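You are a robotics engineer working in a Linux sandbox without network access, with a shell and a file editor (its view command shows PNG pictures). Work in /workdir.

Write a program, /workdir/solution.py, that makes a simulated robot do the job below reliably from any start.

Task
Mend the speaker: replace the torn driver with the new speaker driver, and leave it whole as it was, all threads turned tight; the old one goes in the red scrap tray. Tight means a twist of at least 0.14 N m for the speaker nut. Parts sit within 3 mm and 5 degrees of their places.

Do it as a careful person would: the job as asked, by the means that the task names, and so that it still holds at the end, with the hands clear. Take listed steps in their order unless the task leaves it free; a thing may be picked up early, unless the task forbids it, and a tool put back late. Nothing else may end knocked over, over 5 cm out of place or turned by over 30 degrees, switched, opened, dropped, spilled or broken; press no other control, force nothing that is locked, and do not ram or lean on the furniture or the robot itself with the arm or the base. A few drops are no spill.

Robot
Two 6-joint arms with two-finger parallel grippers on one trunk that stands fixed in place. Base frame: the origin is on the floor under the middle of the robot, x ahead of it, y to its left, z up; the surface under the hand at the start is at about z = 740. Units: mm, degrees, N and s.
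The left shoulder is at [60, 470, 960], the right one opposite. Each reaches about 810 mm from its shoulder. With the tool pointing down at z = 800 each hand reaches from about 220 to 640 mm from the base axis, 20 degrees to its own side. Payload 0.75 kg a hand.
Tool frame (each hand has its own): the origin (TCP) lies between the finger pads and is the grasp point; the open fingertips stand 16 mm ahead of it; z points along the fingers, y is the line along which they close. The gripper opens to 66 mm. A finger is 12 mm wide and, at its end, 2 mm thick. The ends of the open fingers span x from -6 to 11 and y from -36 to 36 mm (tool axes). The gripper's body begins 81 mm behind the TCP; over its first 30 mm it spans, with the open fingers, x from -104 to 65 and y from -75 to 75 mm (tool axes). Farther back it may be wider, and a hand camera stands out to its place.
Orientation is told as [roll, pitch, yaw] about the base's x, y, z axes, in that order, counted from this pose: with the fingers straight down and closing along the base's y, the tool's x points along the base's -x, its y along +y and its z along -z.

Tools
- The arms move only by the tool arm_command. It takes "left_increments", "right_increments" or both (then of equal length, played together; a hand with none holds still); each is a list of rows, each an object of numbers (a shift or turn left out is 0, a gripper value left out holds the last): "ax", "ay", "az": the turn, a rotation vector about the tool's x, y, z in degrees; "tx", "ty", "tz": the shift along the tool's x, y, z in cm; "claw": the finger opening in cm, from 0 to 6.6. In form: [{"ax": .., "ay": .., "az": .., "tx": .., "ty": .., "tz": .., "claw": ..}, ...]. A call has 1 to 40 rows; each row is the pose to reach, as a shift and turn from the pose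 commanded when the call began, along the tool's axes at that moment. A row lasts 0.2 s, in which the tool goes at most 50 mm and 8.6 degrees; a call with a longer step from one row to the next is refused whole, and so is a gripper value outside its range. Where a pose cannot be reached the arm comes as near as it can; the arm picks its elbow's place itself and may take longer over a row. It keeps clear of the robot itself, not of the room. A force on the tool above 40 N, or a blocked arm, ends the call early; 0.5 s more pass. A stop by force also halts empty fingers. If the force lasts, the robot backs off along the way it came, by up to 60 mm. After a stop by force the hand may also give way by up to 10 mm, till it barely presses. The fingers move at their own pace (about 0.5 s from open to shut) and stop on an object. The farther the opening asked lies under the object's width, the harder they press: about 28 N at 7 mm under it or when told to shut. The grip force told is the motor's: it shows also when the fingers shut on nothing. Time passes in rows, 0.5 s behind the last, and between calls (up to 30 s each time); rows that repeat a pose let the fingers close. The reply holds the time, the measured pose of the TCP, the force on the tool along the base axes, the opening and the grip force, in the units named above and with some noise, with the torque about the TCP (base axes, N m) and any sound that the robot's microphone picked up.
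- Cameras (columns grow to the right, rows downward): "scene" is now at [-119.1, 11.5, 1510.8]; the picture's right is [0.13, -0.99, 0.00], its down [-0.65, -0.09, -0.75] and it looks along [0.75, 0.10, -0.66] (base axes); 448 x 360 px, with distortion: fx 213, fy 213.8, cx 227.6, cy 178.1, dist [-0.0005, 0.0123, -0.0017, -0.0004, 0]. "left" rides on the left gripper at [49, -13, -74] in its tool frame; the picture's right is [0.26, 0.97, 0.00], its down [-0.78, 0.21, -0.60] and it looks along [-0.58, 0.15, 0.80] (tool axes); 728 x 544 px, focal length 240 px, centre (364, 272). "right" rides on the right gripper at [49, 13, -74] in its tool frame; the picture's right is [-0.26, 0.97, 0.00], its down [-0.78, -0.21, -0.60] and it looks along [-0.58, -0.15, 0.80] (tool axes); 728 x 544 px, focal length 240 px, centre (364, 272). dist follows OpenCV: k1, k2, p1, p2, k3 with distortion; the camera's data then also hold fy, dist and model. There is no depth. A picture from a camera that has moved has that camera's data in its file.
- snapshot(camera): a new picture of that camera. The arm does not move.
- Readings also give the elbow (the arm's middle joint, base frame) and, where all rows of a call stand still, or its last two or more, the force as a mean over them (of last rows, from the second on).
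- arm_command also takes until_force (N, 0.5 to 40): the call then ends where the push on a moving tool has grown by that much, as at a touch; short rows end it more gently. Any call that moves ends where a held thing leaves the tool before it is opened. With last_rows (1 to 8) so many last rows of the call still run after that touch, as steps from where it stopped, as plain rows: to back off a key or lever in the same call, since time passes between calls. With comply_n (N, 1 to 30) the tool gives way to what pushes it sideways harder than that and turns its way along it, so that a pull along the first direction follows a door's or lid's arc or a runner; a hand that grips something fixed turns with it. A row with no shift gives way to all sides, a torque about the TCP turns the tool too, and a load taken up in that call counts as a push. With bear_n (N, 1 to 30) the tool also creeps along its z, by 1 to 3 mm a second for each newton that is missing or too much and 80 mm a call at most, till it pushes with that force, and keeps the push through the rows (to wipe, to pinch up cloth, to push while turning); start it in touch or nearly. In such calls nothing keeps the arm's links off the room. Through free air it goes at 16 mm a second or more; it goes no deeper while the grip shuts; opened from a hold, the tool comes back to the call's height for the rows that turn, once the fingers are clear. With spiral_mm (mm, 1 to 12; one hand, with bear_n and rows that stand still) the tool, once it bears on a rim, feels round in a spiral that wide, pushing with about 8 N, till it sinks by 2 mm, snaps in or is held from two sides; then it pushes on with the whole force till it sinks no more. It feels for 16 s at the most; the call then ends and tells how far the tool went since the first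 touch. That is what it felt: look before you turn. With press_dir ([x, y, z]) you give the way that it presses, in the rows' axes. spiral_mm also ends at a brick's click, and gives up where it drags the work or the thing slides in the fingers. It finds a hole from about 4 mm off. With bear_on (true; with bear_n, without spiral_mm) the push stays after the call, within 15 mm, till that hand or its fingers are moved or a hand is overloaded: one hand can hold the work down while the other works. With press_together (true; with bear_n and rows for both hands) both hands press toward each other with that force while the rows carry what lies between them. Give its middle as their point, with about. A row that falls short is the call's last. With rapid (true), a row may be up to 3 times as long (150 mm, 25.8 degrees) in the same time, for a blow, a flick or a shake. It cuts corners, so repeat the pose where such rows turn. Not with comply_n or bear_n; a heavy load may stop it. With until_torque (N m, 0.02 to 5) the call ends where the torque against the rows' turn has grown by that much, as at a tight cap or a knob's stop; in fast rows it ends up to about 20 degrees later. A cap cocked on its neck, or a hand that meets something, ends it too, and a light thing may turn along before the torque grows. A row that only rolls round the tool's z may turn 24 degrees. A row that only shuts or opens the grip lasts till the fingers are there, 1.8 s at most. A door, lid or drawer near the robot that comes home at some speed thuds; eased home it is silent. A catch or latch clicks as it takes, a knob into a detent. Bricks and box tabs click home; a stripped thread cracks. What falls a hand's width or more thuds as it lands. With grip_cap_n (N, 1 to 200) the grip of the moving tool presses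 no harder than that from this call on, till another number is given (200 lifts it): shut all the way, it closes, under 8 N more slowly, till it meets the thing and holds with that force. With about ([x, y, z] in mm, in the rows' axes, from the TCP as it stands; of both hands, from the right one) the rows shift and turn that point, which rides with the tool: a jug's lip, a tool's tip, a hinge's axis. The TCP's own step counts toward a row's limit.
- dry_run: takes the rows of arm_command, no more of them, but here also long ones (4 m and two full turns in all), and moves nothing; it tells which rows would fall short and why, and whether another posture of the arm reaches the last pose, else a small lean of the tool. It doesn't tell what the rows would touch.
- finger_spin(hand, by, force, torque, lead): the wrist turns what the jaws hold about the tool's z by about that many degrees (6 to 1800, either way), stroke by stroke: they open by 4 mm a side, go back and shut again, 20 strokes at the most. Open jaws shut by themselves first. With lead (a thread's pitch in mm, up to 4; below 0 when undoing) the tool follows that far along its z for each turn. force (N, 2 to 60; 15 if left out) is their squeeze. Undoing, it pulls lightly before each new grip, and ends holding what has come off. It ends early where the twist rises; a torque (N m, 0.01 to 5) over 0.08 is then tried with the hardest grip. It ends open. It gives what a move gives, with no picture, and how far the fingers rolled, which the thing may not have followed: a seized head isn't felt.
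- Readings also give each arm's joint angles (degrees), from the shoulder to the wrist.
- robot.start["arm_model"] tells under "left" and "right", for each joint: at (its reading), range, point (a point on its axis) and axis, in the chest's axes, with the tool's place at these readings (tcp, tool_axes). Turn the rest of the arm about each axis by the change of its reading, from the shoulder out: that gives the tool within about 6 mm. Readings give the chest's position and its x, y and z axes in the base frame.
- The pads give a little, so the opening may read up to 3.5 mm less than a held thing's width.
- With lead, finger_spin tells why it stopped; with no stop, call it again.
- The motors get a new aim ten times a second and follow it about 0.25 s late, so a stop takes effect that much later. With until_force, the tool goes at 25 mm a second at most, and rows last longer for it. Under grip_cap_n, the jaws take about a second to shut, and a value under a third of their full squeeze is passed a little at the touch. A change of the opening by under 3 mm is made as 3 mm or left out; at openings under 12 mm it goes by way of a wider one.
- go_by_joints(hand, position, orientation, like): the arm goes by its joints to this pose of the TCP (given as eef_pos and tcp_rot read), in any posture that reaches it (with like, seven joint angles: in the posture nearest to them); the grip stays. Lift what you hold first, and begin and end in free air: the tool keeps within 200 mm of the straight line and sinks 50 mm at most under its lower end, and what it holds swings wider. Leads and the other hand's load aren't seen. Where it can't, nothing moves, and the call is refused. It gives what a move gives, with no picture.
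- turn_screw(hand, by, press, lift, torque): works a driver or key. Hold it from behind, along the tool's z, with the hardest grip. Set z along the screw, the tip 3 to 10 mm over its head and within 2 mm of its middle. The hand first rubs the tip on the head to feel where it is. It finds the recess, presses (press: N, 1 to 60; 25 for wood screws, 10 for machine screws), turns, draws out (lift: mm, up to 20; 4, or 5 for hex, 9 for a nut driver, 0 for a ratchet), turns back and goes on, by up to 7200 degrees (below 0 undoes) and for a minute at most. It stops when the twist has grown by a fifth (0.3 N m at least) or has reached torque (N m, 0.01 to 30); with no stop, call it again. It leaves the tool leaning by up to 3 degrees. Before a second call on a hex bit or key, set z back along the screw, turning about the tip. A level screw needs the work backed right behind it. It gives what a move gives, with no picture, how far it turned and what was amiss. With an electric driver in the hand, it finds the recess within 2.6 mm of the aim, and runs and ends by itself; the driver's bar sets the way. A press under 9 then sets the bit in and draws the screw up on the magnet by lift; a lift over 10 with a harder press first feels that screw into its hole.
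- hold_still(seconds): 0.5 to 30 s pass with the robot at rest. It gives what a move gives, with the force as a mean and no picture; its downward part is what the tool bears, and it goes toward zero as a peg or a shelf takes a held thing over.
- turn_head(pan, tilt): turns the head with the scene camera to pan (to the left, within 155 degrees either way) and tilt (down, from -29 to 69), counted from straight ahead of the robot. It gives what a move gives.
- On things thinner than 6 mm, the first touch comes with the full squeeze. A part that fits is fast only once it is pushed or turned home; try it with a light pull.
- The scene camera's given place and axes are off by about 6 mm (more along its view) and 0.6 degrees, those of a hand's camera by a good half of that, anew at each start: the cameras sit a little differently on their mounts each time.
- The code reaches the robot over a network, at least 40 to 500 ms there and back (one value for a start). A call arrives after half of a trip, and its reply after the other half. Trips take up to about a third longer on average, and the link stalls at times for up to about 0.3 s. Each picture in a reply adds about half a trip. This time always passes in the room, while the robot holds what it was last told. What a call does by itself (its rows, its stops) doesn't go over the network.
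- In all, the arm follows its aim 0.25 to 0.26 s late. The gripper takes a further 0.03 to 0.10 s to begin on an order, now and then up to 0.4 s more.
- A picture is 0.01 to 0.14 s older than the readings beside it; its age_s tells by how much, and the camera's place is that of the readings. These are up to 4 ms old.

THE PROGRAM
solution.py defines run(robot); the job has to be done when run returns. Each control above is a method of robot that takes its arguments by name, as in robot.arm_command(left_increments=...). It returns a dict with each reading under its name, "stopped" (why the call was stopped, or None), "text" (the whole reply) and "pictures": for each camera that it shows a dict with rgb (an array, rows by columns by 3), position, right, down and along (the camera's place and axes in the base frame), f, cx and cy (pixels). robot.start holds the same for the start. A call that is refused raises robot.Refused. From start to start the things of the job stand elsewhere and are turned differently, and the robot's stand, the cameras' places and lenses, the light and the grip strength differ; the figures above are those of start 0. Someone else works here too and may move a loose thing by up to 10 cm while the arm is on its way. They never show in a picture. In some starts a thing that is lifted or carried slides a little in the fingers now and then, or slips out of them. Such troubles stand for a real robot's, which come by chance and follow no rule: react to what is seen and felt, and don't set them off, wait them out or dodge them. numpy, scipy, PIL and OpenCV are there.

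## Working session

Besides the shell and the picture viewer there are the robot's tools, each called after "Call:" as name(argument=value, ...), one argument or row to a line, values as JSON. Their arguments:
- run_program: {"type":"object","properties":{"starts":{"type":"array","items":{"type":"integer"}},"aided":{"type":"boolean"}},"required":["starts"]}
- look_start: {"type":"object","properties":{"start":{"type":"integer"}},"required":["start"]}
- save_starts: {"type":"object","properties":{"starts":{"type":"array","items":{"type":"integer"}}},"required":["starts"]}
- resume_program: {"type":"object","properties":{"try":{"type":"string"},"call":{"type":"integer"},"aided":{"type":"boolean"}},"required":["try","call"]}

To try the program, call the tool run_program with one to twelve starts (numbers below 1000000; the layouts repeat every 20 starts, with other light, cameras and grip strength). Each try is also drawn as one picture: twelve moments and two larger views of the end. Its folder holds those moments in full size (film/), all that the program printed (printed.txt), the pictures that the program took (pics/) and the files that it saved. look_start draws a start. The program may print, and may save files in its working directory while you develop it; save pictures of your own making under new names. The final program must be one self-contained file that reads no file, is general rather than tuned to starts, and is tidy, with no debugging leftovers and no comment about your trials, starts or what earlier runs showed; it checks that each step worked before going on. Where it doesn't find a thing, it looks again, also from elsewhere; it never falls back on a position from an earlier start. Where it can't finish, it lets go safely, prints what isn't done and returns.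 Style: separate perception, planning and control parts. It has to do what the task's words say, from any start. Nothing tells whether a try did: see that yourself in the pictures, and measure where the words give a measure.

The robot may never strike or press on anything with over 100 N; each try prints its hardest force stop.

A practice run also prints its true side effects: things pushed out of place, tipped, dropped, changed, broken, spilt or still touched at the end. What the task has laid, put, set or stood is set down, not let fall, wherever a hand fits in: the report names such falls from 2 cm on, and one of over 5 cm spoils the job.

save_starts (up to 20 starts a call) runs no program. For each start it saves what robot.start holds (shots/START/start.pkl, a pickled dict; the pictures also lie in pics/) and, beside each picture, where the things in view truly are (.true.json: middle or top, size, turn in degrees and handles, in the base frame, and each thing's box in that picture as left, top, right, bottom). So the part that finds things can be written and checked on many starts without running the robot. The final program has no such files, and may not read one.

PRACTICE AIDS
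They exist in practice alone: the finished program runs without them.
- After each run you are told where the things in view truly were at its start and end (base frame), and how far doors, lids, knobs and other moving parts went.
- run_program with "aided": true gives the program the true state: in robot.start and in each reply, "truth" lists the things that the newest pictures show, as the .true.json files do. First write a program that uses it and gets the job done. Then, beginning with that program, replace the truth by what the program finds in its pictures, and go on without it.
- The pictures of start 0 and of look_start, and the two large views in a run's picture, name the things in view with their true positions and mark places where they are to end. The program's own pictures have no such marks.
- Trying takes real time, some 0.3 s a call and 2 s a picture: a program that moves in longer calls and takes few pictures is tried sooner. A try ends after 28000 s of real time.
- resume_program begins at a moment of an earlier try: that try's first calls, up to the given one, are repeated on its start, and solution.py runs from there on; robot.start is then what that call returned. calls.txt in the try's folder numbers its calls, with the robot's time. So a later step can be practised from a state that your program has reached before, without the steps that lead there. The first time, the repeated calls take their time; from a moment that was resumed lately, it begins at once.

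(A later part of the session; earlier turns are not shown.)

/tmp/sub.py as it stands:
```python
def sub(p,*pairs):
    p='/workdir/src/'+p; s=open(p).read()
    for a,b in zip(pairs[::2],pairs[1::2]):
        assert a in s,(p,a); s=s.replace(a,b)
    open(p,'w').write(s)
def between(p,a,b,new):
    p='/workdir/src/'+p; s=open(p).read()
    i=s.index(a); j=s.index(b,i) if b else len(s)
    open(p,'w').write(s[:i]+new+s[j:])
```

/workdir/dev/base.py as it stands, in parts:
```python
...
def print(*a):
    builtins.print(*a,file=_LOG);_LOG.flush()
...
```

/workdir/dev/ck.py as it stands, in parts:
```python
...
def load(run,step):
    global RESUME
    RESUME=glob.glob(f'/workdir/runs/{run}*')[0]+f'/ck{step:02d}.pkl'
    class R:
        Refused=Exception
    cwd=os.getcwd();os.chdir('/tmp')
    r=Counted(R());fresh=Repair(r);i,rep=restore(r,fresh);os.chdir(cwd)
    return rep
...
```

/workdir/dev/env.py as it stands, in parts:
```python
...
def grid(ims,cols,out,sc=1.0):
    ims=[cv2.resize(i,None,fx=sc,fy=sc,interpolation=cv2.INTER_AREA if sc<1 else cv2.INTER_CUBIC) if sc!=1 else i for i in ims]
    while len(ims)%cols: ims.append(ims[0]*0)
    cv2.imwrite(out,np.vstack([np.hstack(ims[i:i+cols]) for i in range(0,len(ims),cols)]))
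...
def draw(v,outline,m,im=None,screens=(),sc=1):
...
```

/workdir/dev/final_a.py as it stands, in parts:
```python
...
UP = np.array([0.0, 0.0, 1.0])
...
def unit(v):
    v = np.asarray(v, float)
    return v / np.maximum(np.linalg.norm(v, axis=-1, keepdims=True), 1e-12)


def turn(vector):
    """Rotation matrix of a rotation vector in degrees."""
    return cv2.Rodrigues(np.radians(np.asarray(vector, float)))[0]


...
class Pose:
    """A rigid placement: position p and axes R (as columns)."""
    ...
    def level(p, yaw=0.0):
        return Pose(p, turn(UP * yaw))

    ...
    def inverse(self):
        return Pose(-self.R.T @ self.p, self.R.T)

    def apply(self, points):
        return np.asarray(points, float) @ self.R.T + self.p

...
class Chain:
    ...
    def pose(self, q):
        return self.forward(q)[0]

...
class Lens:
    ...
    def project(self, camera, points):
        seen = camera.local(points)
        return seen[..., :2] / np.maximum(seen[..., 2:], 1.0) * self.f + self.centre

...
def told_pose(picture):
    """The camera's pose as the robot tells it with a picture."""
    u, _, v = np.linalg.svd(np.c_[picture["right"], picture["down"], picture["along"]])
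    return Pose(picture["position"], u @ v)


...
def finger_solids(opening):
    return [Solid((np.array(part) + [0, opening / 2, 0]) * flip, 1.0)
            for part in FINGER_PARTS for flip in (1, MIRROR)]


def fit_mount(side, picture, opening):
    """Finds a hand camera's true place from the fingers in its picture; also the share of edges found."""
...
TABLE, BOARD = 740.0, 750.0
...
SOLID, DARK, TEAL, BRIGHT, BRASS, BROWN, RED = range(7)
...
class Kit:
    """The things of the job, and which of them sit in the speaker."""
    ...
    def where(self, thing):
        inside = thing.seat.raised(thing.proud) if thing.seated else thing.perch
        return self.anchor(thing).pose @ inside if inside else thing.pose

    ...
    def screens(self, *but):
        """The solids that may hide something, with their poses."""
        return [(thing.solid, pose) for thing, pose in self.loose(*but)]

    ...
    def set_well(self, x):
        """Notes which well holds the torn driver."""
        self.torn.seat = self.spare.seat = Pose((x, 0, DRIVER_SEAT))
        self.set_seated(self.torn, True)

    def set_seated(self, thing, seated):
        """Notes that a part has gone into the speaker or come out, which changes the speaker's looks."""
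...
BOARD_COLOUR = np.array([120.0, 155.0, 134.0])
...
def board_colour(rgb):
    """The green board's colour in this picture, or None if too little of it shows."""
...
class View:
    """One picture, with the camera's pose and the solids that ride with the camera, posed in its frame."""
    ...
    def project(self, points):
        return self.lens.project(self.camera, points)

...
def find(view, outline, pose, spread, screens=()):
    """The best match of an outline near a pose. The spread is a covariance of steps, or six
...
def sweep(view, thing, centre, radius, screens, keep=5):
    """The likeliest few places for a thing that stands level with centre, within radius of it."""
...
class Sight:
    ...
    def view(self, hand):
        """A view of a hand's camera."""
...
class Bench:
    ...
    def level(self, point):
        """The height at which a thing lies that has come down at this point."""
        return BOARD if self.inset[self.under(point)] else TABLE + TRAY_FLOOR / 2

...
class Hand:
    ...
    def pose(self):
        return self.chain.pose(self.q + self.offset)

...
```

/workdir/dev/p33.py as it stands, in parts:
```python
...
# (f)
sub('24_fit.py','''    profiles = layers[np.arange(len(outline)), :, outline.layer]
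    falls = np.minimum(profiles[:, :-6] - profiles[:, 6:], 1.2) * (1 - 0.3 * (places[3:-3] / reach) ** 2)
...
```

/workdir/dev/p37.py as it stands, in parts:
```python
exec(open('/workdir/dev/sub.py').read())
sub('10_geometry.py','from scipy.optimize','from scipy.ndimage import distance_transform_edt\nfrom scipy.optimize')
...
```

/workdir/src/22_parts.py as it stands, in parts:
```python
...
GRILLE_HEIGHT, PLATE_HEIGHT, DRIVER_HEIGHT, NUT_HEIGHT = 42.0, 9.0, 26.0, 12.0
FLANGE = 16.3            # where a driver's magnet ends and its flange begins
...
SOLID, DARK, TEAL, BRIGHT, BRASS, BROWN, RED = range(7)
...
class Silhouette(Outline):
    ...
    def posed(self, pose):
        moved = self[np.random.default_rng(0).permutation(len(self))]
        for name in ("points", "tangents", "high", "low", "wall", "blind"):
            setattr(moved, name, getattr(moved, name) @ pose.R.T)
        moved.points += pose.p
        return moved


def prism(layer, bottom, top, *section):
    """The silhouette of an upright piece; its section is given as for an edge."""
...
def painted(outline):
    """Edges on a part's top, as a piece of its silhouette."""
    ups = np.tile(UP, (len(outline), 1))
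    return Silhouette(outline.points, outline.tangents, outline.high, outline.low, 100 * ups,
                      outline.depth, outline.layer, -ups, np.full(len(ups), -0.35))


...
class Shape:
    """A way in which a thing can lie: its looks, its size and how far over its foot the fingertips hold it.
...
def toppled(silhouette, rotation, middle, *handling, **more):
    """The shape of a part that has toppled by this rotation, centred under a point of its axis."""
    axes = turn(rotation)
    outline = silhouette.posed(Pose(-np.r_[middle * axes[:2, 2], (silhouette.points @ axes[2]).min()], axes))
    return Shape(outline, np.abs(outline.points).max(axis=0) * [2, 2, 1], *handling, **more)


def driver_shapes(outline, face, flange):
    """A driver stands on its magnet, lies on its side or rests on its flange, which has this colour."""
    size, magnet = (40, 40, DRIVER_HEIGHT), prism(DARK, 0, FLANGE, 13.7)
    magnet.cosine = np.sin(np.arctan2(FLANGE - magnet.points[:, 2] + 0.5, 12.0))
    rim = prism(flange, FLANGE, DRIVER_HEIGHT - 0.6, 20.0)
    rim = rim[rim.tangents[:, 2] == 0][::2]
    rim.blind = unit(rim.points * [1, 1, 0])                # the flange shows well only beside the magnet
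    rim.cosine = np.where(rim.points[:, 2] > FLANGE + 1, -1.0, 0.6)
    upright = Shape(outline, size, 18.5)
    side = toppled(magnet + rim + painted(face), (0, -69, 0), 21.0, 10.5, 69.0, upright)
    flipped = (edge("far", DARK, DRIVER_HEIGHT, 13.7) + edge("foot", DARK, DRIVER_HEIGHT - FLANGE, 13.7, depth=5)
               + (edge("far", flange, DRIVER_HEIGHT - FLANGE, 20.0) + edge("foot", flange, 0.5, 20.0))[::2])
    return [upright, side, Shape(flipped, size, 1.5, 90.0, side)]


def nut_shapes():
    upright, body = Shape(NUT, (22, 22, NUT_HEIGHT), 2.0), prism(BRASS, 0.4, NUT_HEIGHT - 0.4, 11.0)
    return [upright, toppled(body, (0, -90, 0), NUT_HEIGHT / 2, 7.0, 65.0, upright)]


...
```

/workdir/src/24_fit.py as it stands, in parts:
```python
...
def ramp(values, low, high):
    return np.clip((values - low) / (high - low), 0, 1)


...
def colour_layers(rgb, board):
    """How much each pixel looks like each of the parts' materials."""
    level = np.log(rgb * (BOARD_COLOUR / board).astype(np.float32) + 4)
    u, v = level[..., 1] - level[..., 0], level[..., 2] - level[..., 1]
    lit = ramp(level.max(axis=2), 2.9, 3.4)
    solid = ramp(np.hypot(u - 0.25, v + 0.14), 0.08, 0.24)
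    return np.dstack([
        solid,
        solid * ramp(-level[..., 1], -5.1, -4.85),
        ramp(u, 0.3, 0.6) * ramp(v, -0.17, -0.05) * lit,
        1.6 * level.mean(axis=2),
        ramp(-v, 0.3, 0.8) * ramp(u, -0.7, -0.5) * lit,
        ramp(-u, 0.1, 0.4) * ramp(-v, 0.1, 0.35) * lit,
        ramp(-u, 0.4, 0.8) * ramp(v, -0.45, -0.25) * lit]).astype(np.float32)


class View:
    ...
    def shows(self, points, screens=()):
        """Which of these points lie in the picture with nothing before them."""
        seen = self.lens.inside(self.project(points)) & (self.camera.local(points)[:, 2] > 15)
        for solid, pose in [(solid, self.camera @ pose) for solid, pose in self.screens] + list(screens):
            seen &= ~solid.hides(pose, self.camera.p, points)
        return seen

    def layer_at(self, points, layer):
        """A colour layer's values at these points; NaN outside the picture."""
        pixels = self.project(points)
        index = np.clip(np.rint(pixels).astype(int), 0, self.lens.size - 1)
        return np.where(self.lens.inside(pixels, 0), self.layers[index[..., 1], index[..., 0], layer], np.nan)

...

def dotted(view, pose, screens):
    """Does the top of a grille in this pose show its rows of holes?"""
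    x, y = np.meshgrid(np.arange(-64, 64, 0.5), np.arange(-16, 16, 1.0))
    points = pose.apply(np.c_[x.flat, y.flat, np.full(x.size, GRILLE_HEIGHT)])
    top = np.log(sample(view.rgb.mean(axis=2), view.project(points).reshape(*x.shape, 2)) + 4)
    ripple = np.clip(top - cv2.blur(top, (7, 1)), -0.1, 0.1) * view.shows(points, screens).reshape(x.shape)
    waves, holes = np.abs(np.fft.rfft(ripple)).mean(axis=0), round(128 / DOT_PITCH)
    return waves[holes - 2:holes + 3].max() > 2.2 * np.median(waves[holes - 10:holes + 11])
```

```bash
cd /workdir; cp dev/final_a.py solution.py; cat > /tmp/tf.py <<'EOF'
exec(open('/workdir/dev/env.py').read())
D=pickle.load(open('/workdir/runs/047_start0/trunk.pkl','rb'))
D=[(s,Pose(p,R),t) for s,p,R,t in D if 'every row' in t or "robot's body" in t]
ok=np.array(['every row' in t for _,_,t in D]);print(len(D),ok.sum())
from itertools import product
res=[]
for a0,a1,b,z0,z1 in product((-45,-30,-15,0),(0,15,30,45),(40,55,67,80,95),(-60,-81,-110),(-110,-150,-190,-230)):
    pts=[(x,y,z) for x in (a0,a1) for y in (-b,b) for z in (z0,z1)]
    m=np.array([g.apply(pts)[:,0].min() for _,g,_ in D])
    T=np.sort(m[~ok])[-2]
    res.append(((m[ok]<T).sum(),a0,a1,b,z0,z1,round(T),round(m[~ok].max())))
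for r in sorted(res)[:12]: print(r)
_,a0,a1,b,z0,z1,T,_=sorted(res)[0]
pts=[(x,y,z) for x in (a0,a1) for y in (-b,b) for z in (z0,z1)]
for (s,g,t),o in zip(D,ok):
    m=g.apply(pts)[:,0].min()
    if (o and m<T-12) or (not o and m>T-4): print(s,g.p.round(),'zaxis',g.R[:,2].round(2),'x',g.R[:,0].round(2),round(m),o,t[60:110])
EOF
python3 /tmp/tf.py | head -90
```

```text
659 496
(np.int64(200), -30, 30, 67, -60, -150, 169, 178)
(np.int64(205), -15, 15, 40, -60, -150, 197, 205)
(np.int64(209), -15, 15, 55, -60, -150, 187, 190)
(np.int64(210), -45, 45, 80, -60, -150, 154, 164)
(np.int64(212), -15, 30, 55, -60, -190, 180, 190)
(np.int64(213), -30, 30, 55, -60, -190, 178, 190)
(np.int64(213), -30, 30, 67, -60, -190, 169, 178)
(np.int64(213), -15, 15, 40, -60, -190, 196, 205)
(np.int64(214), 0, 15, 55, -60, -190, 189, 191)
(np.int64(216), 0, 0, 40, -60, -150, 206, 208)
(np.int64(217), 0, 15, 40, -81, -150, 202, 206)
(np.int64(218), -15, 15, 67, -60, -150, 180, 183)
left [258. 126. 850.] zaxis [ 0.42  0.07 -0.91] x [-0.89 -0.16 -0.42] 157 True 
right [197.  10. 920.] zaxis [-0.04  0.54 -0.84] x [ 0.05 -0.84 -0.54] 130 True 
left [187.  -8. 920.] zaxis [-0.41 -0.57 -0.71] x [ 0.41  0.57 -0.71] 146 True 
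left [276. 147. 920.] zaxis [ 0.66  0.24 -0.71] x [-0.66 -0.24 -0.71] 133 True 
left [212. 183. 920.] zaxis [ 0.  0. -1.] x [-0.18  0.98  0.  ] 141 True 
left [200. 214. 920.] zaxis [ 0.  0. -1.] x [-0.81 -0.59  0.  ] 136 True 
left [222. 348. 850.] zaxis [ 0.  0. -1.] x [-0.52 -0.85  0.  ] 149 True 
left [153.  21. 850.] zaxis [-0.25 -0.05 -0.97] x [ 0.95  0.19 -0.26] 126 True 
left [263. 115. 920.] zaxis [ 0.38 -0.18 -0.91] x [-0.82  0.38 -0.42] 153 True 
left [245. 307. 768.] zaxis [ 0.05 -0.34 -0.94] x [ 0.13 -0.93  0.34] 168 False  the robot's body; short by 4.0 mm and 1.0 degrees
left [206. -48. 920.] zaxis [ 0.  0. -1.] x [-0.06  1.    0.  ] 137 True 
left [178. 164. 850.] zaxis [ 0.  0. -1.] x [1.   0.08 0.  ] 143 True 
left [206.  68. 920.] zaxis [ 0.26 -0.01 -0.97] x [-0.97  0.04 -0.26] 136 True 
left [202. 144. 768.] zaxis [-0.31 -0.15 -0.94] x [-0.85 -0.41  0.34] 166 False  the robot's body; short by 9.0 mm and 1.0 degrees
right [ 277. -303.  920.] zaxis [ 0.65 -0.28 -0.71] x [-0.65  0.28 -0.71] 133 True 
left [259. 145. 800.] zaxis [ 0.44  0.32 -0.84] x [-0.68 -0.49 -0.54] 133 True 
left [217.  29. 920.] zaxis [ 0.  0. -1.] x [0.29 0.96 0.  ] 145 True 
left [280.  48. 800.] zaxis [ 0.42  0.34 -0.84] x [-0.65 -0.53 -0.54] 155 True 
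left [180. 339. 920.] zaxis [ 0.  0. -1.] x [-0.99  0.12  0.  ] 142 True 
left [175. 100. 920.] zaxis [-0.31 -0.45 -0.84] x [ 0.48  0.69 -0.54] 125 True 
left [239. 206. 850.] zaxis [ 0.21  0.27 -0.94] x [0.59 0.73 0.34] 137 True 
left [208. 134. 920.] zaxis [ 0.  0. -1.] x [-0.8 -0.6  0. ] 144 True 
left [264.  34. 768.] zaxis [ 0.32  0.11 -0.94] x [0.89 0.3  0.34] 167 False  the robot's body; short by 16.0 mm and 6.0 degree
left [182.   9. 850.] zaxis [-0.31 -0.63 -0.71] x [ 0.31  0.63 -0.71] 131 True 
right [265. -86. 850.] zaxis [ 0.39 -0.59 -0.71] x [-0.39  0.59 -0.71] 139 True 
left [214. 372. 800.] zaxis [ 0.26 -0.01 -0.97] x [-0.97  0.04 -0.26] 144 True 
left [224. 223. 850.] zaxis [ 0.  0. -1.] x [-0.4   0.92  0.  ] 151 True 
right [ 182. -126.  920.] zaxis [-0.34  0.42 -0.84] x [ 0.53 -0.65 -0.54] 135 True 
right [ 221. -331.  768.] zaxis [-0.23 -0.25 -0.94] x [-0.63 -0.69  0.34] 167 False t the robot's body; short by 13.0 mm and 2.0 degre
left [219.  28. 920.] zaxis [-0.1  -0.24 -0.97] x [ 0.37  0.89 -0.26] 152 True 
right [236. -45. 768.] zaxis [ 0.  0. -1.] x [ 0.13 -0.99  0.  ] 166 False t the robot's body; short by 4.0 mm and 1.0 degree
left [253. 192. 800.] zaxis [ 0.27  0.33 -0.91] x [-0.57 -0.7  -0.42] 144 True 
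right [ 225. -344.  800.] zaxis [ 0.42 -0.02 -0.91] x [-0.91  0.04 -0.42] 131 True 
left [211. -29. 920.] zaxis [ 0.  0. -1.] x [-0.02  1.    0.  ] 143 True 
left [278. 216. 768.] zaxis [ 0.52  0.18 -0.84] x [-0.79 -0.27 -0.54] 155 True 
left [273.  56. 850.] zaxis [ 0.47 -0.27 -0.84] x [-0.73  0.42 -0.54] 146 True 
left [169. 176. 850.] zaxis [-0.48 -0.51 -0.71] x [ 0.48  0.51 -0.71] 135 True 
right [276.  18. 850.] zaxis [ 0.61  0.36 -0.71] x [-0.61 -0.36 -0.71] 132 True 
left [191.  50. 920.] zaxis [-0.23 -0.25 -0.94] x [-0.63 -0.7   0.34] 137 True 
left [257. 244. 850.] zaxis [ 0.45  0.31 -0.84] x [-0.69 -0.47 -0.54] 131 True 
left [228.  11. 850.] zaxis [ 0.15  0.31 -0.94] x [0.42 0.84 0.34] 132 True 
right [ 242. -333.  920.] zaxis [ 0.15 -0.4  -0.91] x [-0.31  0.85 -0.42] 148 True 
left [183.  18. 768.] zaxis [-0.34  0.03 -0.94] x [-0.94  0.09  0.34] 169 False  the robot's body; short by 10.0 mm and 0.0 degree
left [259. 305. 850.] zaxis [ 0.53 -0.14 -0.84] x [-0.81  0.22 -0.54] 138 True 
left [229. 184. 850.] zaxis [ 0.16 -0.39 -0.91] x [-0.34  0.84 -0.42] 133 True 
left [176.  -6. 850.] zaxis [ 0.  0. -1.] x [1.   0.09 0.  ] 140 True 
left [211. 110. 920.] zaxis [ 0.  0. -1.] x [0.37 0.93 0.  ] 138 True 
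left [207. 198. 850.] zaxis [ 0.  0. -1.] x [-0.05  1.    0.  ] 139 True 
left [168. -17. 920.] zaxis [-0.45 -0.3  -0.84] x [ 0.7   0.47 -0.54] 137 True 
left [192. 158. 920.] zaxis [-0.27 -0.65 -0.71] x [ 0.27  0.65 -0.71] 138 True 
right [ 206. -122.  850.] zaxis [ 0.  0. -1.] x [-0.72  0.69  0.  ] 138 True 
right [ 258. -177.  920.] zaxis [ 0.36 -0.41 -0.84] x [-0.56  0.63 -0.54] 137 True 
left [227.  58. 920.] zaxis [ 0.42  0.04 -0.91] x [-0.9  -0.09 -0.42] 130 True 
left [234. 251. 850.] zaxis [ 0.19  0.18 -0.97] x [-0.71 -0.65 -0.26] 139 True 
left [212. 244. 920.] zaxis [-0.21  0.27 -0.94] x [-0.59  0.73  0.34] 155 True 
right [ 215. -244.  920.] zaxis [ 0.  0. -1.] x [-0.43 -0.9   0.  ] 142 True 
left [245.  34. 920.] zaxis [ 0.14  0.22 -0.97] x [-0.53 -0.81 -0.26] 152 True 
left [219. -33. 850.] zaxis [ 0.  0. -1.] x [0.2  0.98 0.  ] 148 True 
left [216. 256. 768.] zaxis [-0.27  0.21 -0.94] x [-0.74  0.58  0.34] 169 False  the robot's body; short by 3.0 mm and 0.0 degrees
left [244.  74. 800.] zaxis [ 0.11  0.23 -0.97] x [-0.42 -0.87 -0.26] 155 True 
left [239. 355. 920.] zaxis [ 0.42  0.02 -0.91] x [-0.91 -0.04 -0.42] 146 True 
left [198.  65. 850.] zaxis [-0.2   0.28 -0.94] x [-0.54  0.77  0.34] 139 True 
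left [204. 339. 920.] zaxis [ 0.  0. -1.] x [-0.14 -0.99  0.  ] 133 True 
left [250.  43. 850.] zaxis [ 0.15  0.21 -0.97] x [-0.55 -0.79 -0.26] 157 True 
left [191. 184. 920.] zaxis [-0.33 -0.27 -0.91] x [ 0.7   0.58 -0.42] 147 True 
left [197. -18. 850.] zaxis [-0.19 -0.51 -0.84] x [ 0.29  0.79 -0.54] 137 True 
left [267. 253. 920.] zaxis [ 0.33 -0.26 -0.91] x [-0.72  0.55 -0.42] 155 True 
left [266.   1. 768.] zaxis [ 0.32 -0.27 -0.91] x [-0.69  0.59 -0.42] 153 True 
left [242. -45. 850.] zaxis [ 0.13 -0.4  -0.91] x [-0.27  0.87 -0.42] 151 True 
left [242. 318. 768.] zaxis [ 0.23  0.11 -0.97] x [-0.88 -0.41 -0.26] 153 True 
left [246. 341. 920.] zaxis [ 0.19 -0.38 -0.91] x [-0.4   0.81 -0.42] 146 True 
right [203. -57. 920.] zaxis [-0.13  0.32 -0.94] x [-0.35  0.87  0.34] 138 True 
right [ 260. -209.  800.] zaxis [ 0.29 -0.18 -0.94] x [ 0.79 -0.5   0.34] 157 True 
left [245. 322. 920.] zaxis [ 0.35  0.23 -0.91] x [-0.76 -0.5  -0.42] 132 True 
left [216. 266. 850.] zaxis [ 0.  0. -1.] x [0.59 0.81 0.  ] 144 True 
right [206.   0. 850.] zaxis [-0.09  0.24 -0.97] x [ 0.34 -0.91 -0.26] 139 True 
right [ 223. -284.  920.] zaxis [ 0.04 -0.34 -0.94] x [ 0.1  -0.93  0.34] 147 True Exception ignored on flushing sys.stdout:
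BrokenPipeError: [Errno 32] Broken pipe
```

```bash
cd /workdir; cat > /tmp/tf.py <<'EOF'
exec(open('/workdir/dev/env.py').read())
D=pickle.load(open('/workdir/runs/047_start0/trunk.pkl','rb'))
D=[(s,Pose(p,R),t) for s,p,R,t in D if 'every row' in t or "robot's body" in t]
ok=np.array(['every row' in t for _,_,t in D]);print(len(D),ok.sum())
Rs=np.array([g.R for _,g,_ in D]);Ps=np.array([g.p for _,g,_ in D])
from itertools import product
res=[]
def M(a0,a1,b,z0,z1,Z):
    pts=np.array([(x,y,z) for x in (a0,a1) for y in (-b,b) for z in np.linspace(z0,z1,8)]+[(0,y,16) for y in (-36,36)])
    W=np.einsum('kij,nj->kni',Rs,pts)+Ps[:,None]
    return np.where(W[...,2]<Z,W[...,0],999).min(axis=1)
for a0,a1,b,z0,z1,Z in product((-45,-30,-15),(15,30,45),(55,67,75,85),(-40,-60,-81),(-110,-150,-190),(820,840,860,880,900,920)):
    m=M(a0,a1,b,z0,z1,Z)
    T=np.sort(m[~ok])[-2]
    res.append((int((m[ok]<T).sum()),a0,a1,b,z0,z1,Z,round(T),round(m[~ok].max())))
for r in sorted(res)[:14]: print(r)
_,a0,a1,b,z0,z1,Z,T,_=sorted(res)[0]
m=M(a0,a1,b,z0,z1,Z)
for (s,g,t),o,v in zip(D,ok,m):
    if (o and v<T-15) or (not o and v>T-4): print(s,g.p.round(),'zaxis',g.R[:,2].round(2),'x',g.R[:,0].round(2),round(v),o,t[60:110])
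EOF
python3 /tmp/tf.py | head -50
```

```text
659 496
(57, -45, 30, 67, -60, -190, 880, 170, 177)
(60, -45, 30, 55, -60, -190, 880, 179, 189)
(63, -45, 30, 55, -60, -150, 880, 179, 189)
(63, -30, 30, 67, -60, -150, 900, 169, 178)
(64, -45, 30, 67, -60, -150, 880, 172, 177)
(67, -30, 30, 75, -60, -190, 880, 170, 176)
(68, -30, 30, 55, -60, -150, 880, 181, 190)
(68, -30, 30, 75, -60, -150, 880, 170, 173)
(70, -15, 15, 67, -60, -150, 900, 180, 185)
(71, -45, 30, 67, -60, -190, 900, 169, 177)
(71, -45, 45, 67, -60, -190, 880, 167, 177)
(71, -30, 30, 75, -81, -190, 900, 170, 175)
(72, -45, 30, 67, -60, -150, 900, 169, 177)
(72, -45, 30, 67, -40, -150, 880, 170, 177)
left [153.  21. 850.] zaxis [-0.25 -0.05 -0.97] x [ 0.95  0.19 -0.26] 141 True 
left [245. 307. 768.] zaxis [ 0.05 -0.34 -0.94] x [ 0.13 -0.93  0.34] 167 False  the robot's body; short by 4.0 mm and 1.0 degrees
left [202. 144. 768.] zaxis [-0.31 -0.15 -0.94] x [-0.85 -0.41  0.34] 166 False  the robot's body; short by 9.0 mm and 1.0 degrees
left [182.   9. 850.] zaxis [-0.31 -0.63 -0.71] x [ 0.31  0.63 -0.71] 145 True 
left [236. 243. 768.] zaxis [ 0.26 -0.03 -0.97] x [-0.96  0.12 -0.26] 169 False  the robot's body; short by 15.0 mm and 1.0 degree
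right [ 221. -331.  768.] zaxis [-0.23 -0.25 -0.94] x [-0.63 -0.69  0.34] 167 False t the robot's body; short by 13.0 mm and 2.0 degre
right [ 225. -344.  800.] zaxis [ 0.42 -0.02 -0.91] x [-0.91  0.04 -0.42] 154 True 
left [278. 216. 768.] zaxis [ 0.52  0.18 -0.84] x [-0.79 -0.27 -0.54] 154 True 
left [169. 176. 850.] zaxis [-0.48 -0.51 -0.71] x [ 0.48  0.51 -0.71] 135 True 
left [183.  18. 768.] zaxis [-0.34  0.03 -0.94] x [-0.94  0.09  0.34] 169 False  the robot's body; short by 10.0 mm and 0.0 degree
left [216. 256. 768.] zaxis [-0.27  0.21 -0.94] x [-0.74  0.58  0.34] 169 False  the robot's body; short by 3.0 mm and 0.0 degrees
right [ 234. -153.  800.] zaxis [ 0.  0. -1.] x [ 0.7  -0.72  0.  ] 155 True 
right [264. -93. 768.] zaxis [ 0.47 -0.27 -0.84] x [-0.73  0.42 -0.54] 137 True 
left [252. 338. 800.] zaxis [ 0.19  0.28 -0.94] x [0.53 0.78 0.34] 154 True 
left [234.  69. 800.] zaxis [ 0.  0. -1.] x [0.63 0.78 0.  ] 154 True 
right [ 266. -169.  768.] zaxis [ 0.41  0.09 -0.91] x [-0.89 -0.18 -0.42] 170 False t the robot's body; short by 9.0 mm and 1.0 degree
right [244. -93. 768.] zaxis [-0.02  0.54 -0.84] x [ 0.04 -0.84 -0.54] 177 False t the robot's body; short by 8.0 mm and 3.0 degree
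left [212.  18. 800.] zaxis [ 0.  0. -1.] x [0.98 0.21 0.  ] 154 True 
left [234. 227. 800.] zaxis [ 0.21  0.16 -0.97] x [-0.77 -0.59 -0.26] 154 True 
left [158. -43. 850.] zaxis [-0.26 -0.04 -0.97] x [ 0.95  0.15 -0.26] 148 True 
left [246. 315. 768.] zaxis [ 0.25  0.07 -0.97] x [-0.93 -0.28 -0.26] 170 False  the robot's body; short by 4.0 mm and 0.0 degrees
left [153.  24. 850.] zaxis [-0.33 -0.09 -0.94] x [-0.91 -0.25  0.34] 139 True 
left [206. 305. 768.] zaxis [-0.3   0.17 -0.94] x [-0.82  0.47  0.34] 166 False  the robot's body; short by 8.0 mm and 1.0 degrees
left [225. 191. 800.] zaxis [-0.14 -0.22 -0.97] x [ 0.52  0.81 -0.26] 154 True 
left [194. 312. 800.] zaxis [ 0.  0. -1.] x [1.   0.01 0.  ] 148 True 
```

```bash
cd /workdir; cat > dev/raw.py <<'EOF'
exec(open('/workdir/dev/env.py').read())
from PIL import Image
def show(*a): pass
def verify(*a): pass
def rawpic(run,n):
    f=glob.glob(f'/workdir/runs/{run}*/pics/{n:03d}_*.png')[0]
    d=json.load(open(f[:-4]+'.json'));d['rgb']=np.array(Image.open(f).convert('RGB'));return d,f.split('_')[-1][:-4]
_M={}
def rawview(run,n,w=66.0):
    d,side=rawpic(run,n)
    if (run,side) not in _M:
        f=glob.glob(f'/workdir/runs/{run}*/pics/000_{side}.png')[0];s=json.load(open(f[:-4]+'.json'));s['rgb']=np.array(Image.open(f).convert('RGB'))
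        _M[run,side]=fit_mount(side,s,66.0)[0]
    m=_M[run,side];b=board_colour(d['rgb'])
    v=View(d,told_pose(d),BOARD_COLOUR if b is None else b,[(s,m.inverse()) for s in finger_solids(w)]);return v
def level_view(v,outline,pose):
    """corrects the camera so that a known thing is seen at its true pose"""
    m=find(v,outline,pose,[10,10,8,3,3,4])
    v.camera=pose@m.pose.inverse()@v.camera
    return m.merit
EOF
cat > /tmp/t1.py <<'EOF'
exec(open('/workdir/dev/raw.py').read())
for run,ns,name,at,sp,well in [('045_start208',(267,269,272,274,276,290),'torn',(218,67),None,-27),('045_start201',(291,293,300,302),'spare',(394,63),(347,94),-27)]:
    ims=[]
    for n in ns:
        kit=Kit();kit.set_seated(kit.grille,False);kit.set_seated(kit.plate,False);kit.set_well(well);kit.set_seated(kit.torn,False)
        v=rawview(run,n);th=getattr(kit,name)
        ms=[find(v,kit.speaker.outline,Pose.level((*(sp or (355,95)),BOARD),90),[12,12,8,3,3,5])]
        m=ms[0];print(run,n,'speaker',m.pose.p.round(),round(m.pose.tilt,1),round(m.merit,2))
        if m.merit>0.5:
            lv=Pose.level([*(sp or m.pose.p[:2]),BOARD],m.pose.yaw);v.camera=lv@m.pose.inverse()@v.camera;kit.speaker.pose=lv
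        scr=kit.screens(th);im=None;best=None
        for k,shape in enumerate(th.shapes):
            spread=np.diag(np.square([8,8,2,1,1,shape.play]))
            fs=[find(v,shape.outline,p,spread,scr) for p in sweep(v,shape,Pose.level((*at,BOARD)),45,scr)]
            if fs:
                b=max(fs,key=lambda m:m.merit);print('   ',k,b.pose.p.round(),b.count,round(b.merit,2))
                if best is None or b.merit>best[0].merit: best=(b,shape)
        if best:
            im=draw(v,best[1].outline,best[0],None,scr,3);c=(v.project(best[0].pose.p+UP*13)*3).astype(int)
            im=cv2.copyMakeBorder(im,200,200,200,200,0)[c[1]:c[1]+400,c[0]:c[0]+400];ims.append(im)
    grid(ims,len(ims),f'/workdir/pics/{run}.png',0.66)
a,b=[cv2.imread(f'/workdir/pics/{r}.png') for r in ('045_start208','045_start201')]
w=max(a.shape[1],b.shape[1]);cv2.imwrite('/workdir/pics/a.png',np.vstack([cv2.copyMakeBorder(i,0,0,0,w-i.shape[1],0) for i in (a,b)]))
EOF
python3 /tmp/t1.py; grep -a "truly, at the end" -r runs/045_start208 2>/dev/null | head -2
```

```text
045_start208 267 speaker [337.  90. 753.] 1.9 0.82
    0 [215.  64. 743.] 69 0.33
    1 [220.  56. 750.] 28 0.56
    2 [209.  67. 746.] 51 0.46
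045_start208 269 speaker [335.  90. 753.] 2.0 0.95
    0 [213.  62. 743.] 69 0.33
    1 [219.  57. 750.] 28 0.53
    2 [207.  63. 743.] 50 0.43
045_start208 272 speaker [325.  95. 749.] 2.9 0.9
    0 [204.  70. 747.] 37 0.53
    1 [206.  75. 749.] 27 0.52
    2 [212.  69. 750.] 30 0.28
045_start208 274 speaker [322.  94. 749.] 3.0 0.9
    0 [201.  68. 736.] 60 0.5
    1 [204.  74. 749.] 30 0.56
    2 [200.  68. 750.] 43 0.35
045_start208 276 speaker [322.  94. 749.] 3.0 0.94
    0 [201.  69. 745.] 44 0.42
    1 [199.  66. 750.] 29 0.54
    2 [200.  66. 750.] 35 0.34
045_start208 290 speaker [324.  91. 750.] 3.1 0.92
    0 [204.  63. 743.] 68 0.31
    1 [210.  66. 751.] 28 0.59
    2 [201.  60. 745.] 49 0.4
045_start201 291 speaker [340.  92. 747.] 0.5 0.87
    0 [399.  63. 748.] 67 0.51
    1 [394.  68. 750.] 26 0.5
    2 [398.  67. 755.] 44 0.4
045_start201 293 speaker [341.  91. 748.] 0.4 0.93
    0 [397.  62. 746.] 68 0.43
    1 [398.  55. 749.] 29 0.51
    2 [398.  60. 751.] 37 0.4
045_start201 300 speaker [346.  98. 752.] 1.5 0.91
    0 [395.  62. 751.] 52 0.38
    1 [401.  56. 751.] 68 0.55
    2 [397.  60. 753.] 34 0.38
045_start201 302 speaker [346.  97. 753.] 1.4 0.92
    0 [395.  61. 749.] 55 0.39
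    1 [400.  58. 751.] 77 0.54
    2 [395.  57. 750.] 36 0.48
```

View /workdir/pics/a.png

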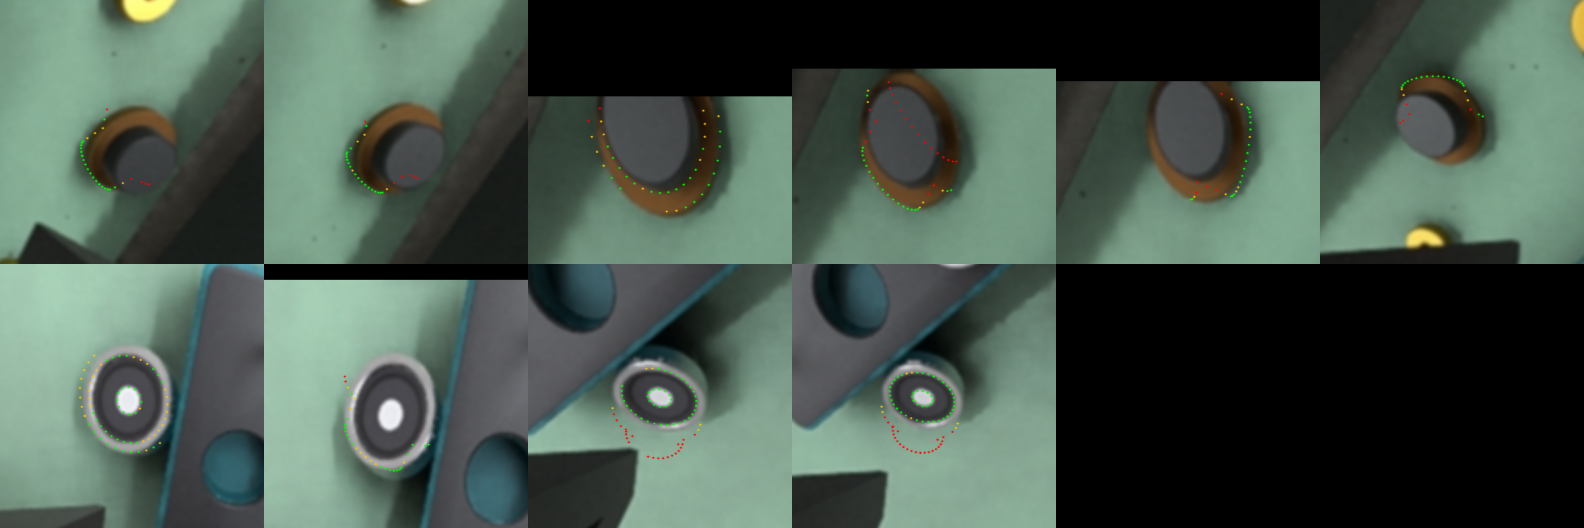

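```bash
cd /workdir; rm -rf src_bak13; cp -r src src_bak13; cat > /tmp/e.py <<'EOF'
exec(open('/workdir/dev/sub.py').read())
sub('24_fit.py','''    return np.dstack([
        solid,
        solid * ramp(-level[..., 1], -5.1, -4.85),''','''    brown = ramp(-u, 0.1, 0.4) * ramp(-v, 0.1, 0.35) * lit
    return np.dstack([
        solid,
        solid * ramp(-level[..., 1], -5.1, -4.85) * (1 - brown),''',
'''        ramp(-u, 0.1, 0.4) * ramp(-v, 0.1, 0.35) * lit,
''','''        brown,
''')
between('22_parts.py','def driver_shapes','def nut_shapes','''def driver_shapes(outline, face, flange):
    """A driver stands on its magnet, lies on its side or rests on its flange, which has this colour."""
    size, magnet = (40, 40, DRIVER_HEIGHT), prism(DARK, 0, FLANGE, 13.7)
    magnet.cosine = np.sin(np.arctan2(FLANGE - magnet.points[:, 2] + 0.5, 12.0))
    rim = prism(flange, FLANGE, DRIVER_HEIGHT - 0.6, 20.0)
    rim = rim[rim.tangents[:, 2] == 0]
    beside, behind = rim[::2], rim[:]
    beside.blind = unit(beside.points * [1, 1, 0])          # on its side, the flange shows well only beside the magnet
    beside.cosine = np.where(beside.points[:, 2] > FLANGE + 1, -1.0, 0.6)
    behind.blind, behind.cosine = unit(UP * 4 - rim.points), np.full(len(rim), 0.76)       # the magnet hides some of it
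    upright = Shape(outline, size, 18.5)
    side = toppled(magnet + beside + painted(face), (0, -69, 0), 21.0, 10.5, 69.0, upright)
    flipped = (magnet + behind).posed(Pose(UP * DRIVER_HEIGHT, turn((0, 180, 0))))
    return [upright, side, Shape(flipped, size, 1.5, 90.0, side)]


''')
EOF
cat dev/sub.py; python3 /tmp/e.py; python3 /tmp/t1.py; grep -l "LIES 2" runs/*/log.txt
```

```text
def sub(p,*pairs):
    p='/workdir/src/'+p; s=open(p).read()
    for a,b in zip(pairs[::2],pairs[1::2]):
        assert a in s,(p,a); s=s.replace(a,b)
    open(p,'w').write(s)
def between(p,a,b,new):
    p='/workdir/src/'+p; s=open(p).read()
    i=s.index(a); j=s.index(b,i) if b else len(s)
    open(p,'w').write(s[:i]+new+s[j:])
045_start208 267 speaker [337.  90. 753.] 1.9 0.82
    0 [215.  64. 743.] 69 0.33
    1 [223.  69. 750.] 31 0.54
    2 [211.  66. 749.] 69 0.81
045_start208 269 speaker [335.  90. 753.] 2.0 0.95
    0 [213.  62. 743.] 69 0.33
    1 [220.  57. 750.] 28 0.56
    2 [209.  63. 746.] 70 0.79
045_start208 272 speaker [325.  95. 749.] 2.9 0.9
    0 [204.  70. 747.] 37 0.53
    1 [204.  75. 749.] 28 0.62
    2 [203.  68. 749.] 50 0.77
045_start208 274 speaker [322.  94. 749.] 3.0 0.9
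    0 [201.  68. 736.] 60 0.5
    1 [198.  79. 751.] 28 0.56
    2 [200.  68. 748.] 76 0.87
045_start208 276 speaker [322.  94. 749.] 3.0 0.94
    0 [201.  69. 745.] 44 0.42
    1 [202.  74. 748.] 30 0.61
    2 [200.  67. 748.] 62 0.85
045_start208 290 speaker [324.  91. 750.] 3.1 0.92
    0 [204.  63. 743.] 68 0.31
    1 [211.  67. 751.] 28 0.59
    2 [202.  61. 747.] 71 0.82
045_start201 291 speaker [340.  92. 747.] 0.5 0.87
    0 [399.  63. 748.] 67 0.51
    1 [394.  68. 750.] 26 0.5
    2 [399.  65. 759.] 65 0.39
045_start201 293 speaker [341.  91. 748.] 0.4 0.93
    0 [397.  62. 746.] 68 0.43
    1 [398.  55. 749.] 29 0.51
    2 [397.  61. 750.] 73 0.43
045_start201 300 speaker [346.  98. 752.] 1.5 0.91
    0 [395.  62. 751.] 52 0.38
    1 [401.  56. 751.] 68 0.55
    2 [399.  56. 748.] 48 0.26
045_start201 302 speaker [346.  97. 753.] 1.4 0.92
    0 [395.  61. 749.] 55 0.39
    1 [400.  58. 751.] 77 0.54
    2 [399.  56. 747.] 63 0.32
```

View /workdir/pics/a.png

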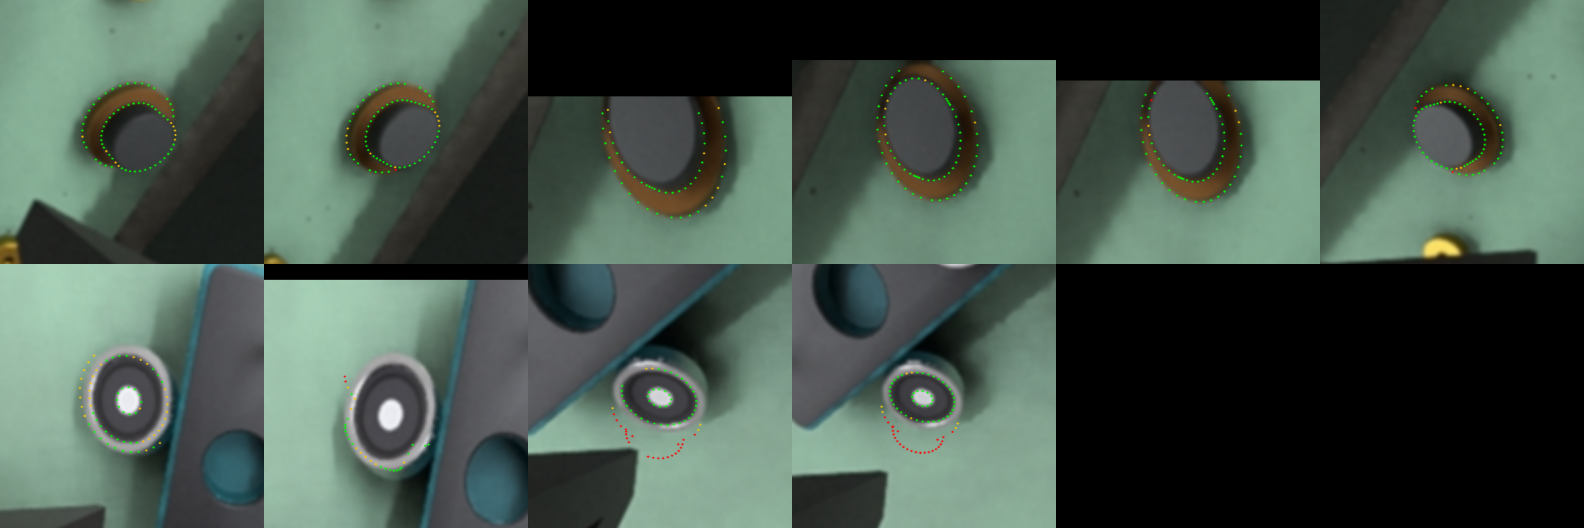

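```bash
cd /workdir; cat > /tmp/e.py <<'EOF'
exec(open('/workdir/dev/sub.py').read())
sub('24_fit.py','''def dotted(view, pose, screens):''','''def blots(view, thing, screens, cell=3.0):
    """Where something of about a thing's size lies on the board, apart from these known solids."""
    x, y = np.meshgrid(*[np.arange(-270, 270, cell)] * 2)
    cells = np.dstack([x, y, 0 * x]) + [*view.camera.p[:2], BOARD]
    green = cv2.morphologyEx(np.uint8(view.layer_at(cells, SOLID) < 0.5), cv2.MORPH_OPEN, np.ones((3, 3)))
    wide = np.argwhere(cv2.erode(green, np.ones((5, 5))))[:, ::-1]
    if len(wide) == 0:
        return []
    board = cv2.fillConvexPoly(np.zeros_like(green), cv2.convexHull(wide.astype(np.int32)), 1)
    seen = cv2.erode(np.uint8(view.shows(cells.reshape(-1, 3), screens)).reshape(x.shape), np.ones((3, 3)))
    brush = cv2.getStructuringElement(cv2.MORPH_ELLIPSE, (2 * int(thing.width / cell / 5) + 1,) * 2)
    count, labels = cv2.connectedComponents(cv2.morphologyEx(board & seen & ~green, cv2.MORPH_OPEN, brush))
    patches = [cells[labels == label] for label in range(1, count)]
    middles = [patch.mean(axis=0) for patch in patches if 0.8 < len(patch) * cell ** 2 / thing.half.prod() < 10]
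    return [middle + (view.camera.p - middle) * [1, 1, 0] * thing.height / 2 / (view.camera.p[2] - BOARD)
            for middle in middles]


def dotted(view, pose, screens):''')
EOF
python3 /tmp/e.py; cat > /tmp/t2.py <<'EOF'
exec(open('/workdir/dev/raw.py').read())
ims=[]
for run,ns,name,sp in [('045_start208',(267,269,272,274,288,290,292,295),'torn',None),('045_start201',(291,293,296,300),'spare',(347,94))]:
    for n in ns:
        kit=Kit();kit.set_seated(kit.grille,False);kit.set_seated(kit.plate,False);kit.set_well(-27);kit.set_seated(kit.torn,False)
        v=rawview(run,n);th=getattr(kit,name)
        m=find(v,kit.speaker.outline,Pose.level((*(sp or (345,95)),BOARD),90),[12,12,8,3,3,5])
        if m.merit>0.5:
            lv=Pose.level([*(sp or m.pose.p[:2]),BOARD],m.pose.yaw);v.camera=lv@m.pose.inverse()@v.camera;kit.speaker.pose=lv
        im=np.clip(v.rgb[:,:,::-1],0,255).astype(np.uint8).copy()
        t0=time.time();B=blots(v,th,kit.screens(th));t0=time.time()-t0;N=blots(v,kit.nuts[0],kit.screens(th))
        print(run,n,round(t0,2),[b[:2].round() for b in B],[b[:2].round() for b in N])
        for b in B: cv2.circle(im,tuple(v.project(b+UP*13).astype(int)),22,(0,0,255),2)
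        for b in N: cv2.circle(im,tuple(v.project(b+UP*6).astype(int)),12,(255,0,0),2)
        ims.append(im)
grid(ims,4,'/workdir/pics/a.png',0.55)
EOF
python3 /tmp/t2.py
```

```text
045_start208 267 0.04 [array([251.,   7.]), array([428.,  28.]), array([468., 108.]), array([384., 230.])] [array([248.,   7.]), array([237., 160.])]
045_start208 269 0.04 [array([249.,   5.]), array([233., 152.]), array([379., 234.]), array([377., 292.])] [array([246.,   4.]), array([98., 59.]), array([229., 154.]), array([156., 307.])]
045_start208 272 0.04 [array([168., -36.]), array([239.,  10.]), array([210.,  62.])] [array([238.,   8.]), array([208.,  62.])]
045_start208 274 0.04 [array([166., -24.]), array([235.,  10.]), array([410.,  22.]), array([203.,  66.]), array([376., 247.])] [array([235.,   8.]), array([415.,  22.]), array([379., 253.])]
045_start208 288 0.03 [array([381., 342.])] [array([238., 140.])]
045_start208 290 0.04 [array([166.,   7.]), array([422.,  18.]), array([203.,  66.]), array([162.,  98.]), array([222., 153.]), array([366., 238.]), array([364., 297.]), array([363., 355.])] [array([221., 152.])]
045_start208 292 0.04 [array([387., 230.]), array([385., 292.]), array([383., 348.])] []
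045_start208 295 0.04 [array([375., 228.]), array([387., 281.])] [array([407.,  11.])]
045_start201 291 0.03 [array([308., -42.]), array([401.,  65.]), array([407., 252.])] [array([306., -45.]), array([407., 248.])]
045_start201 293 0.04 [array([399.,  62.]), array([432., 160.]), array([299., 247.]), array([345., 304.])] [array([297., 252.]), array([404., 300.])]
045_start201 296 0.04 [array([352., 301.]), array([351., 356.]), array([349., 398.])] []
045_start201 300 0.03 [array([404.,  56.])] [array([405.,  53.])]
```

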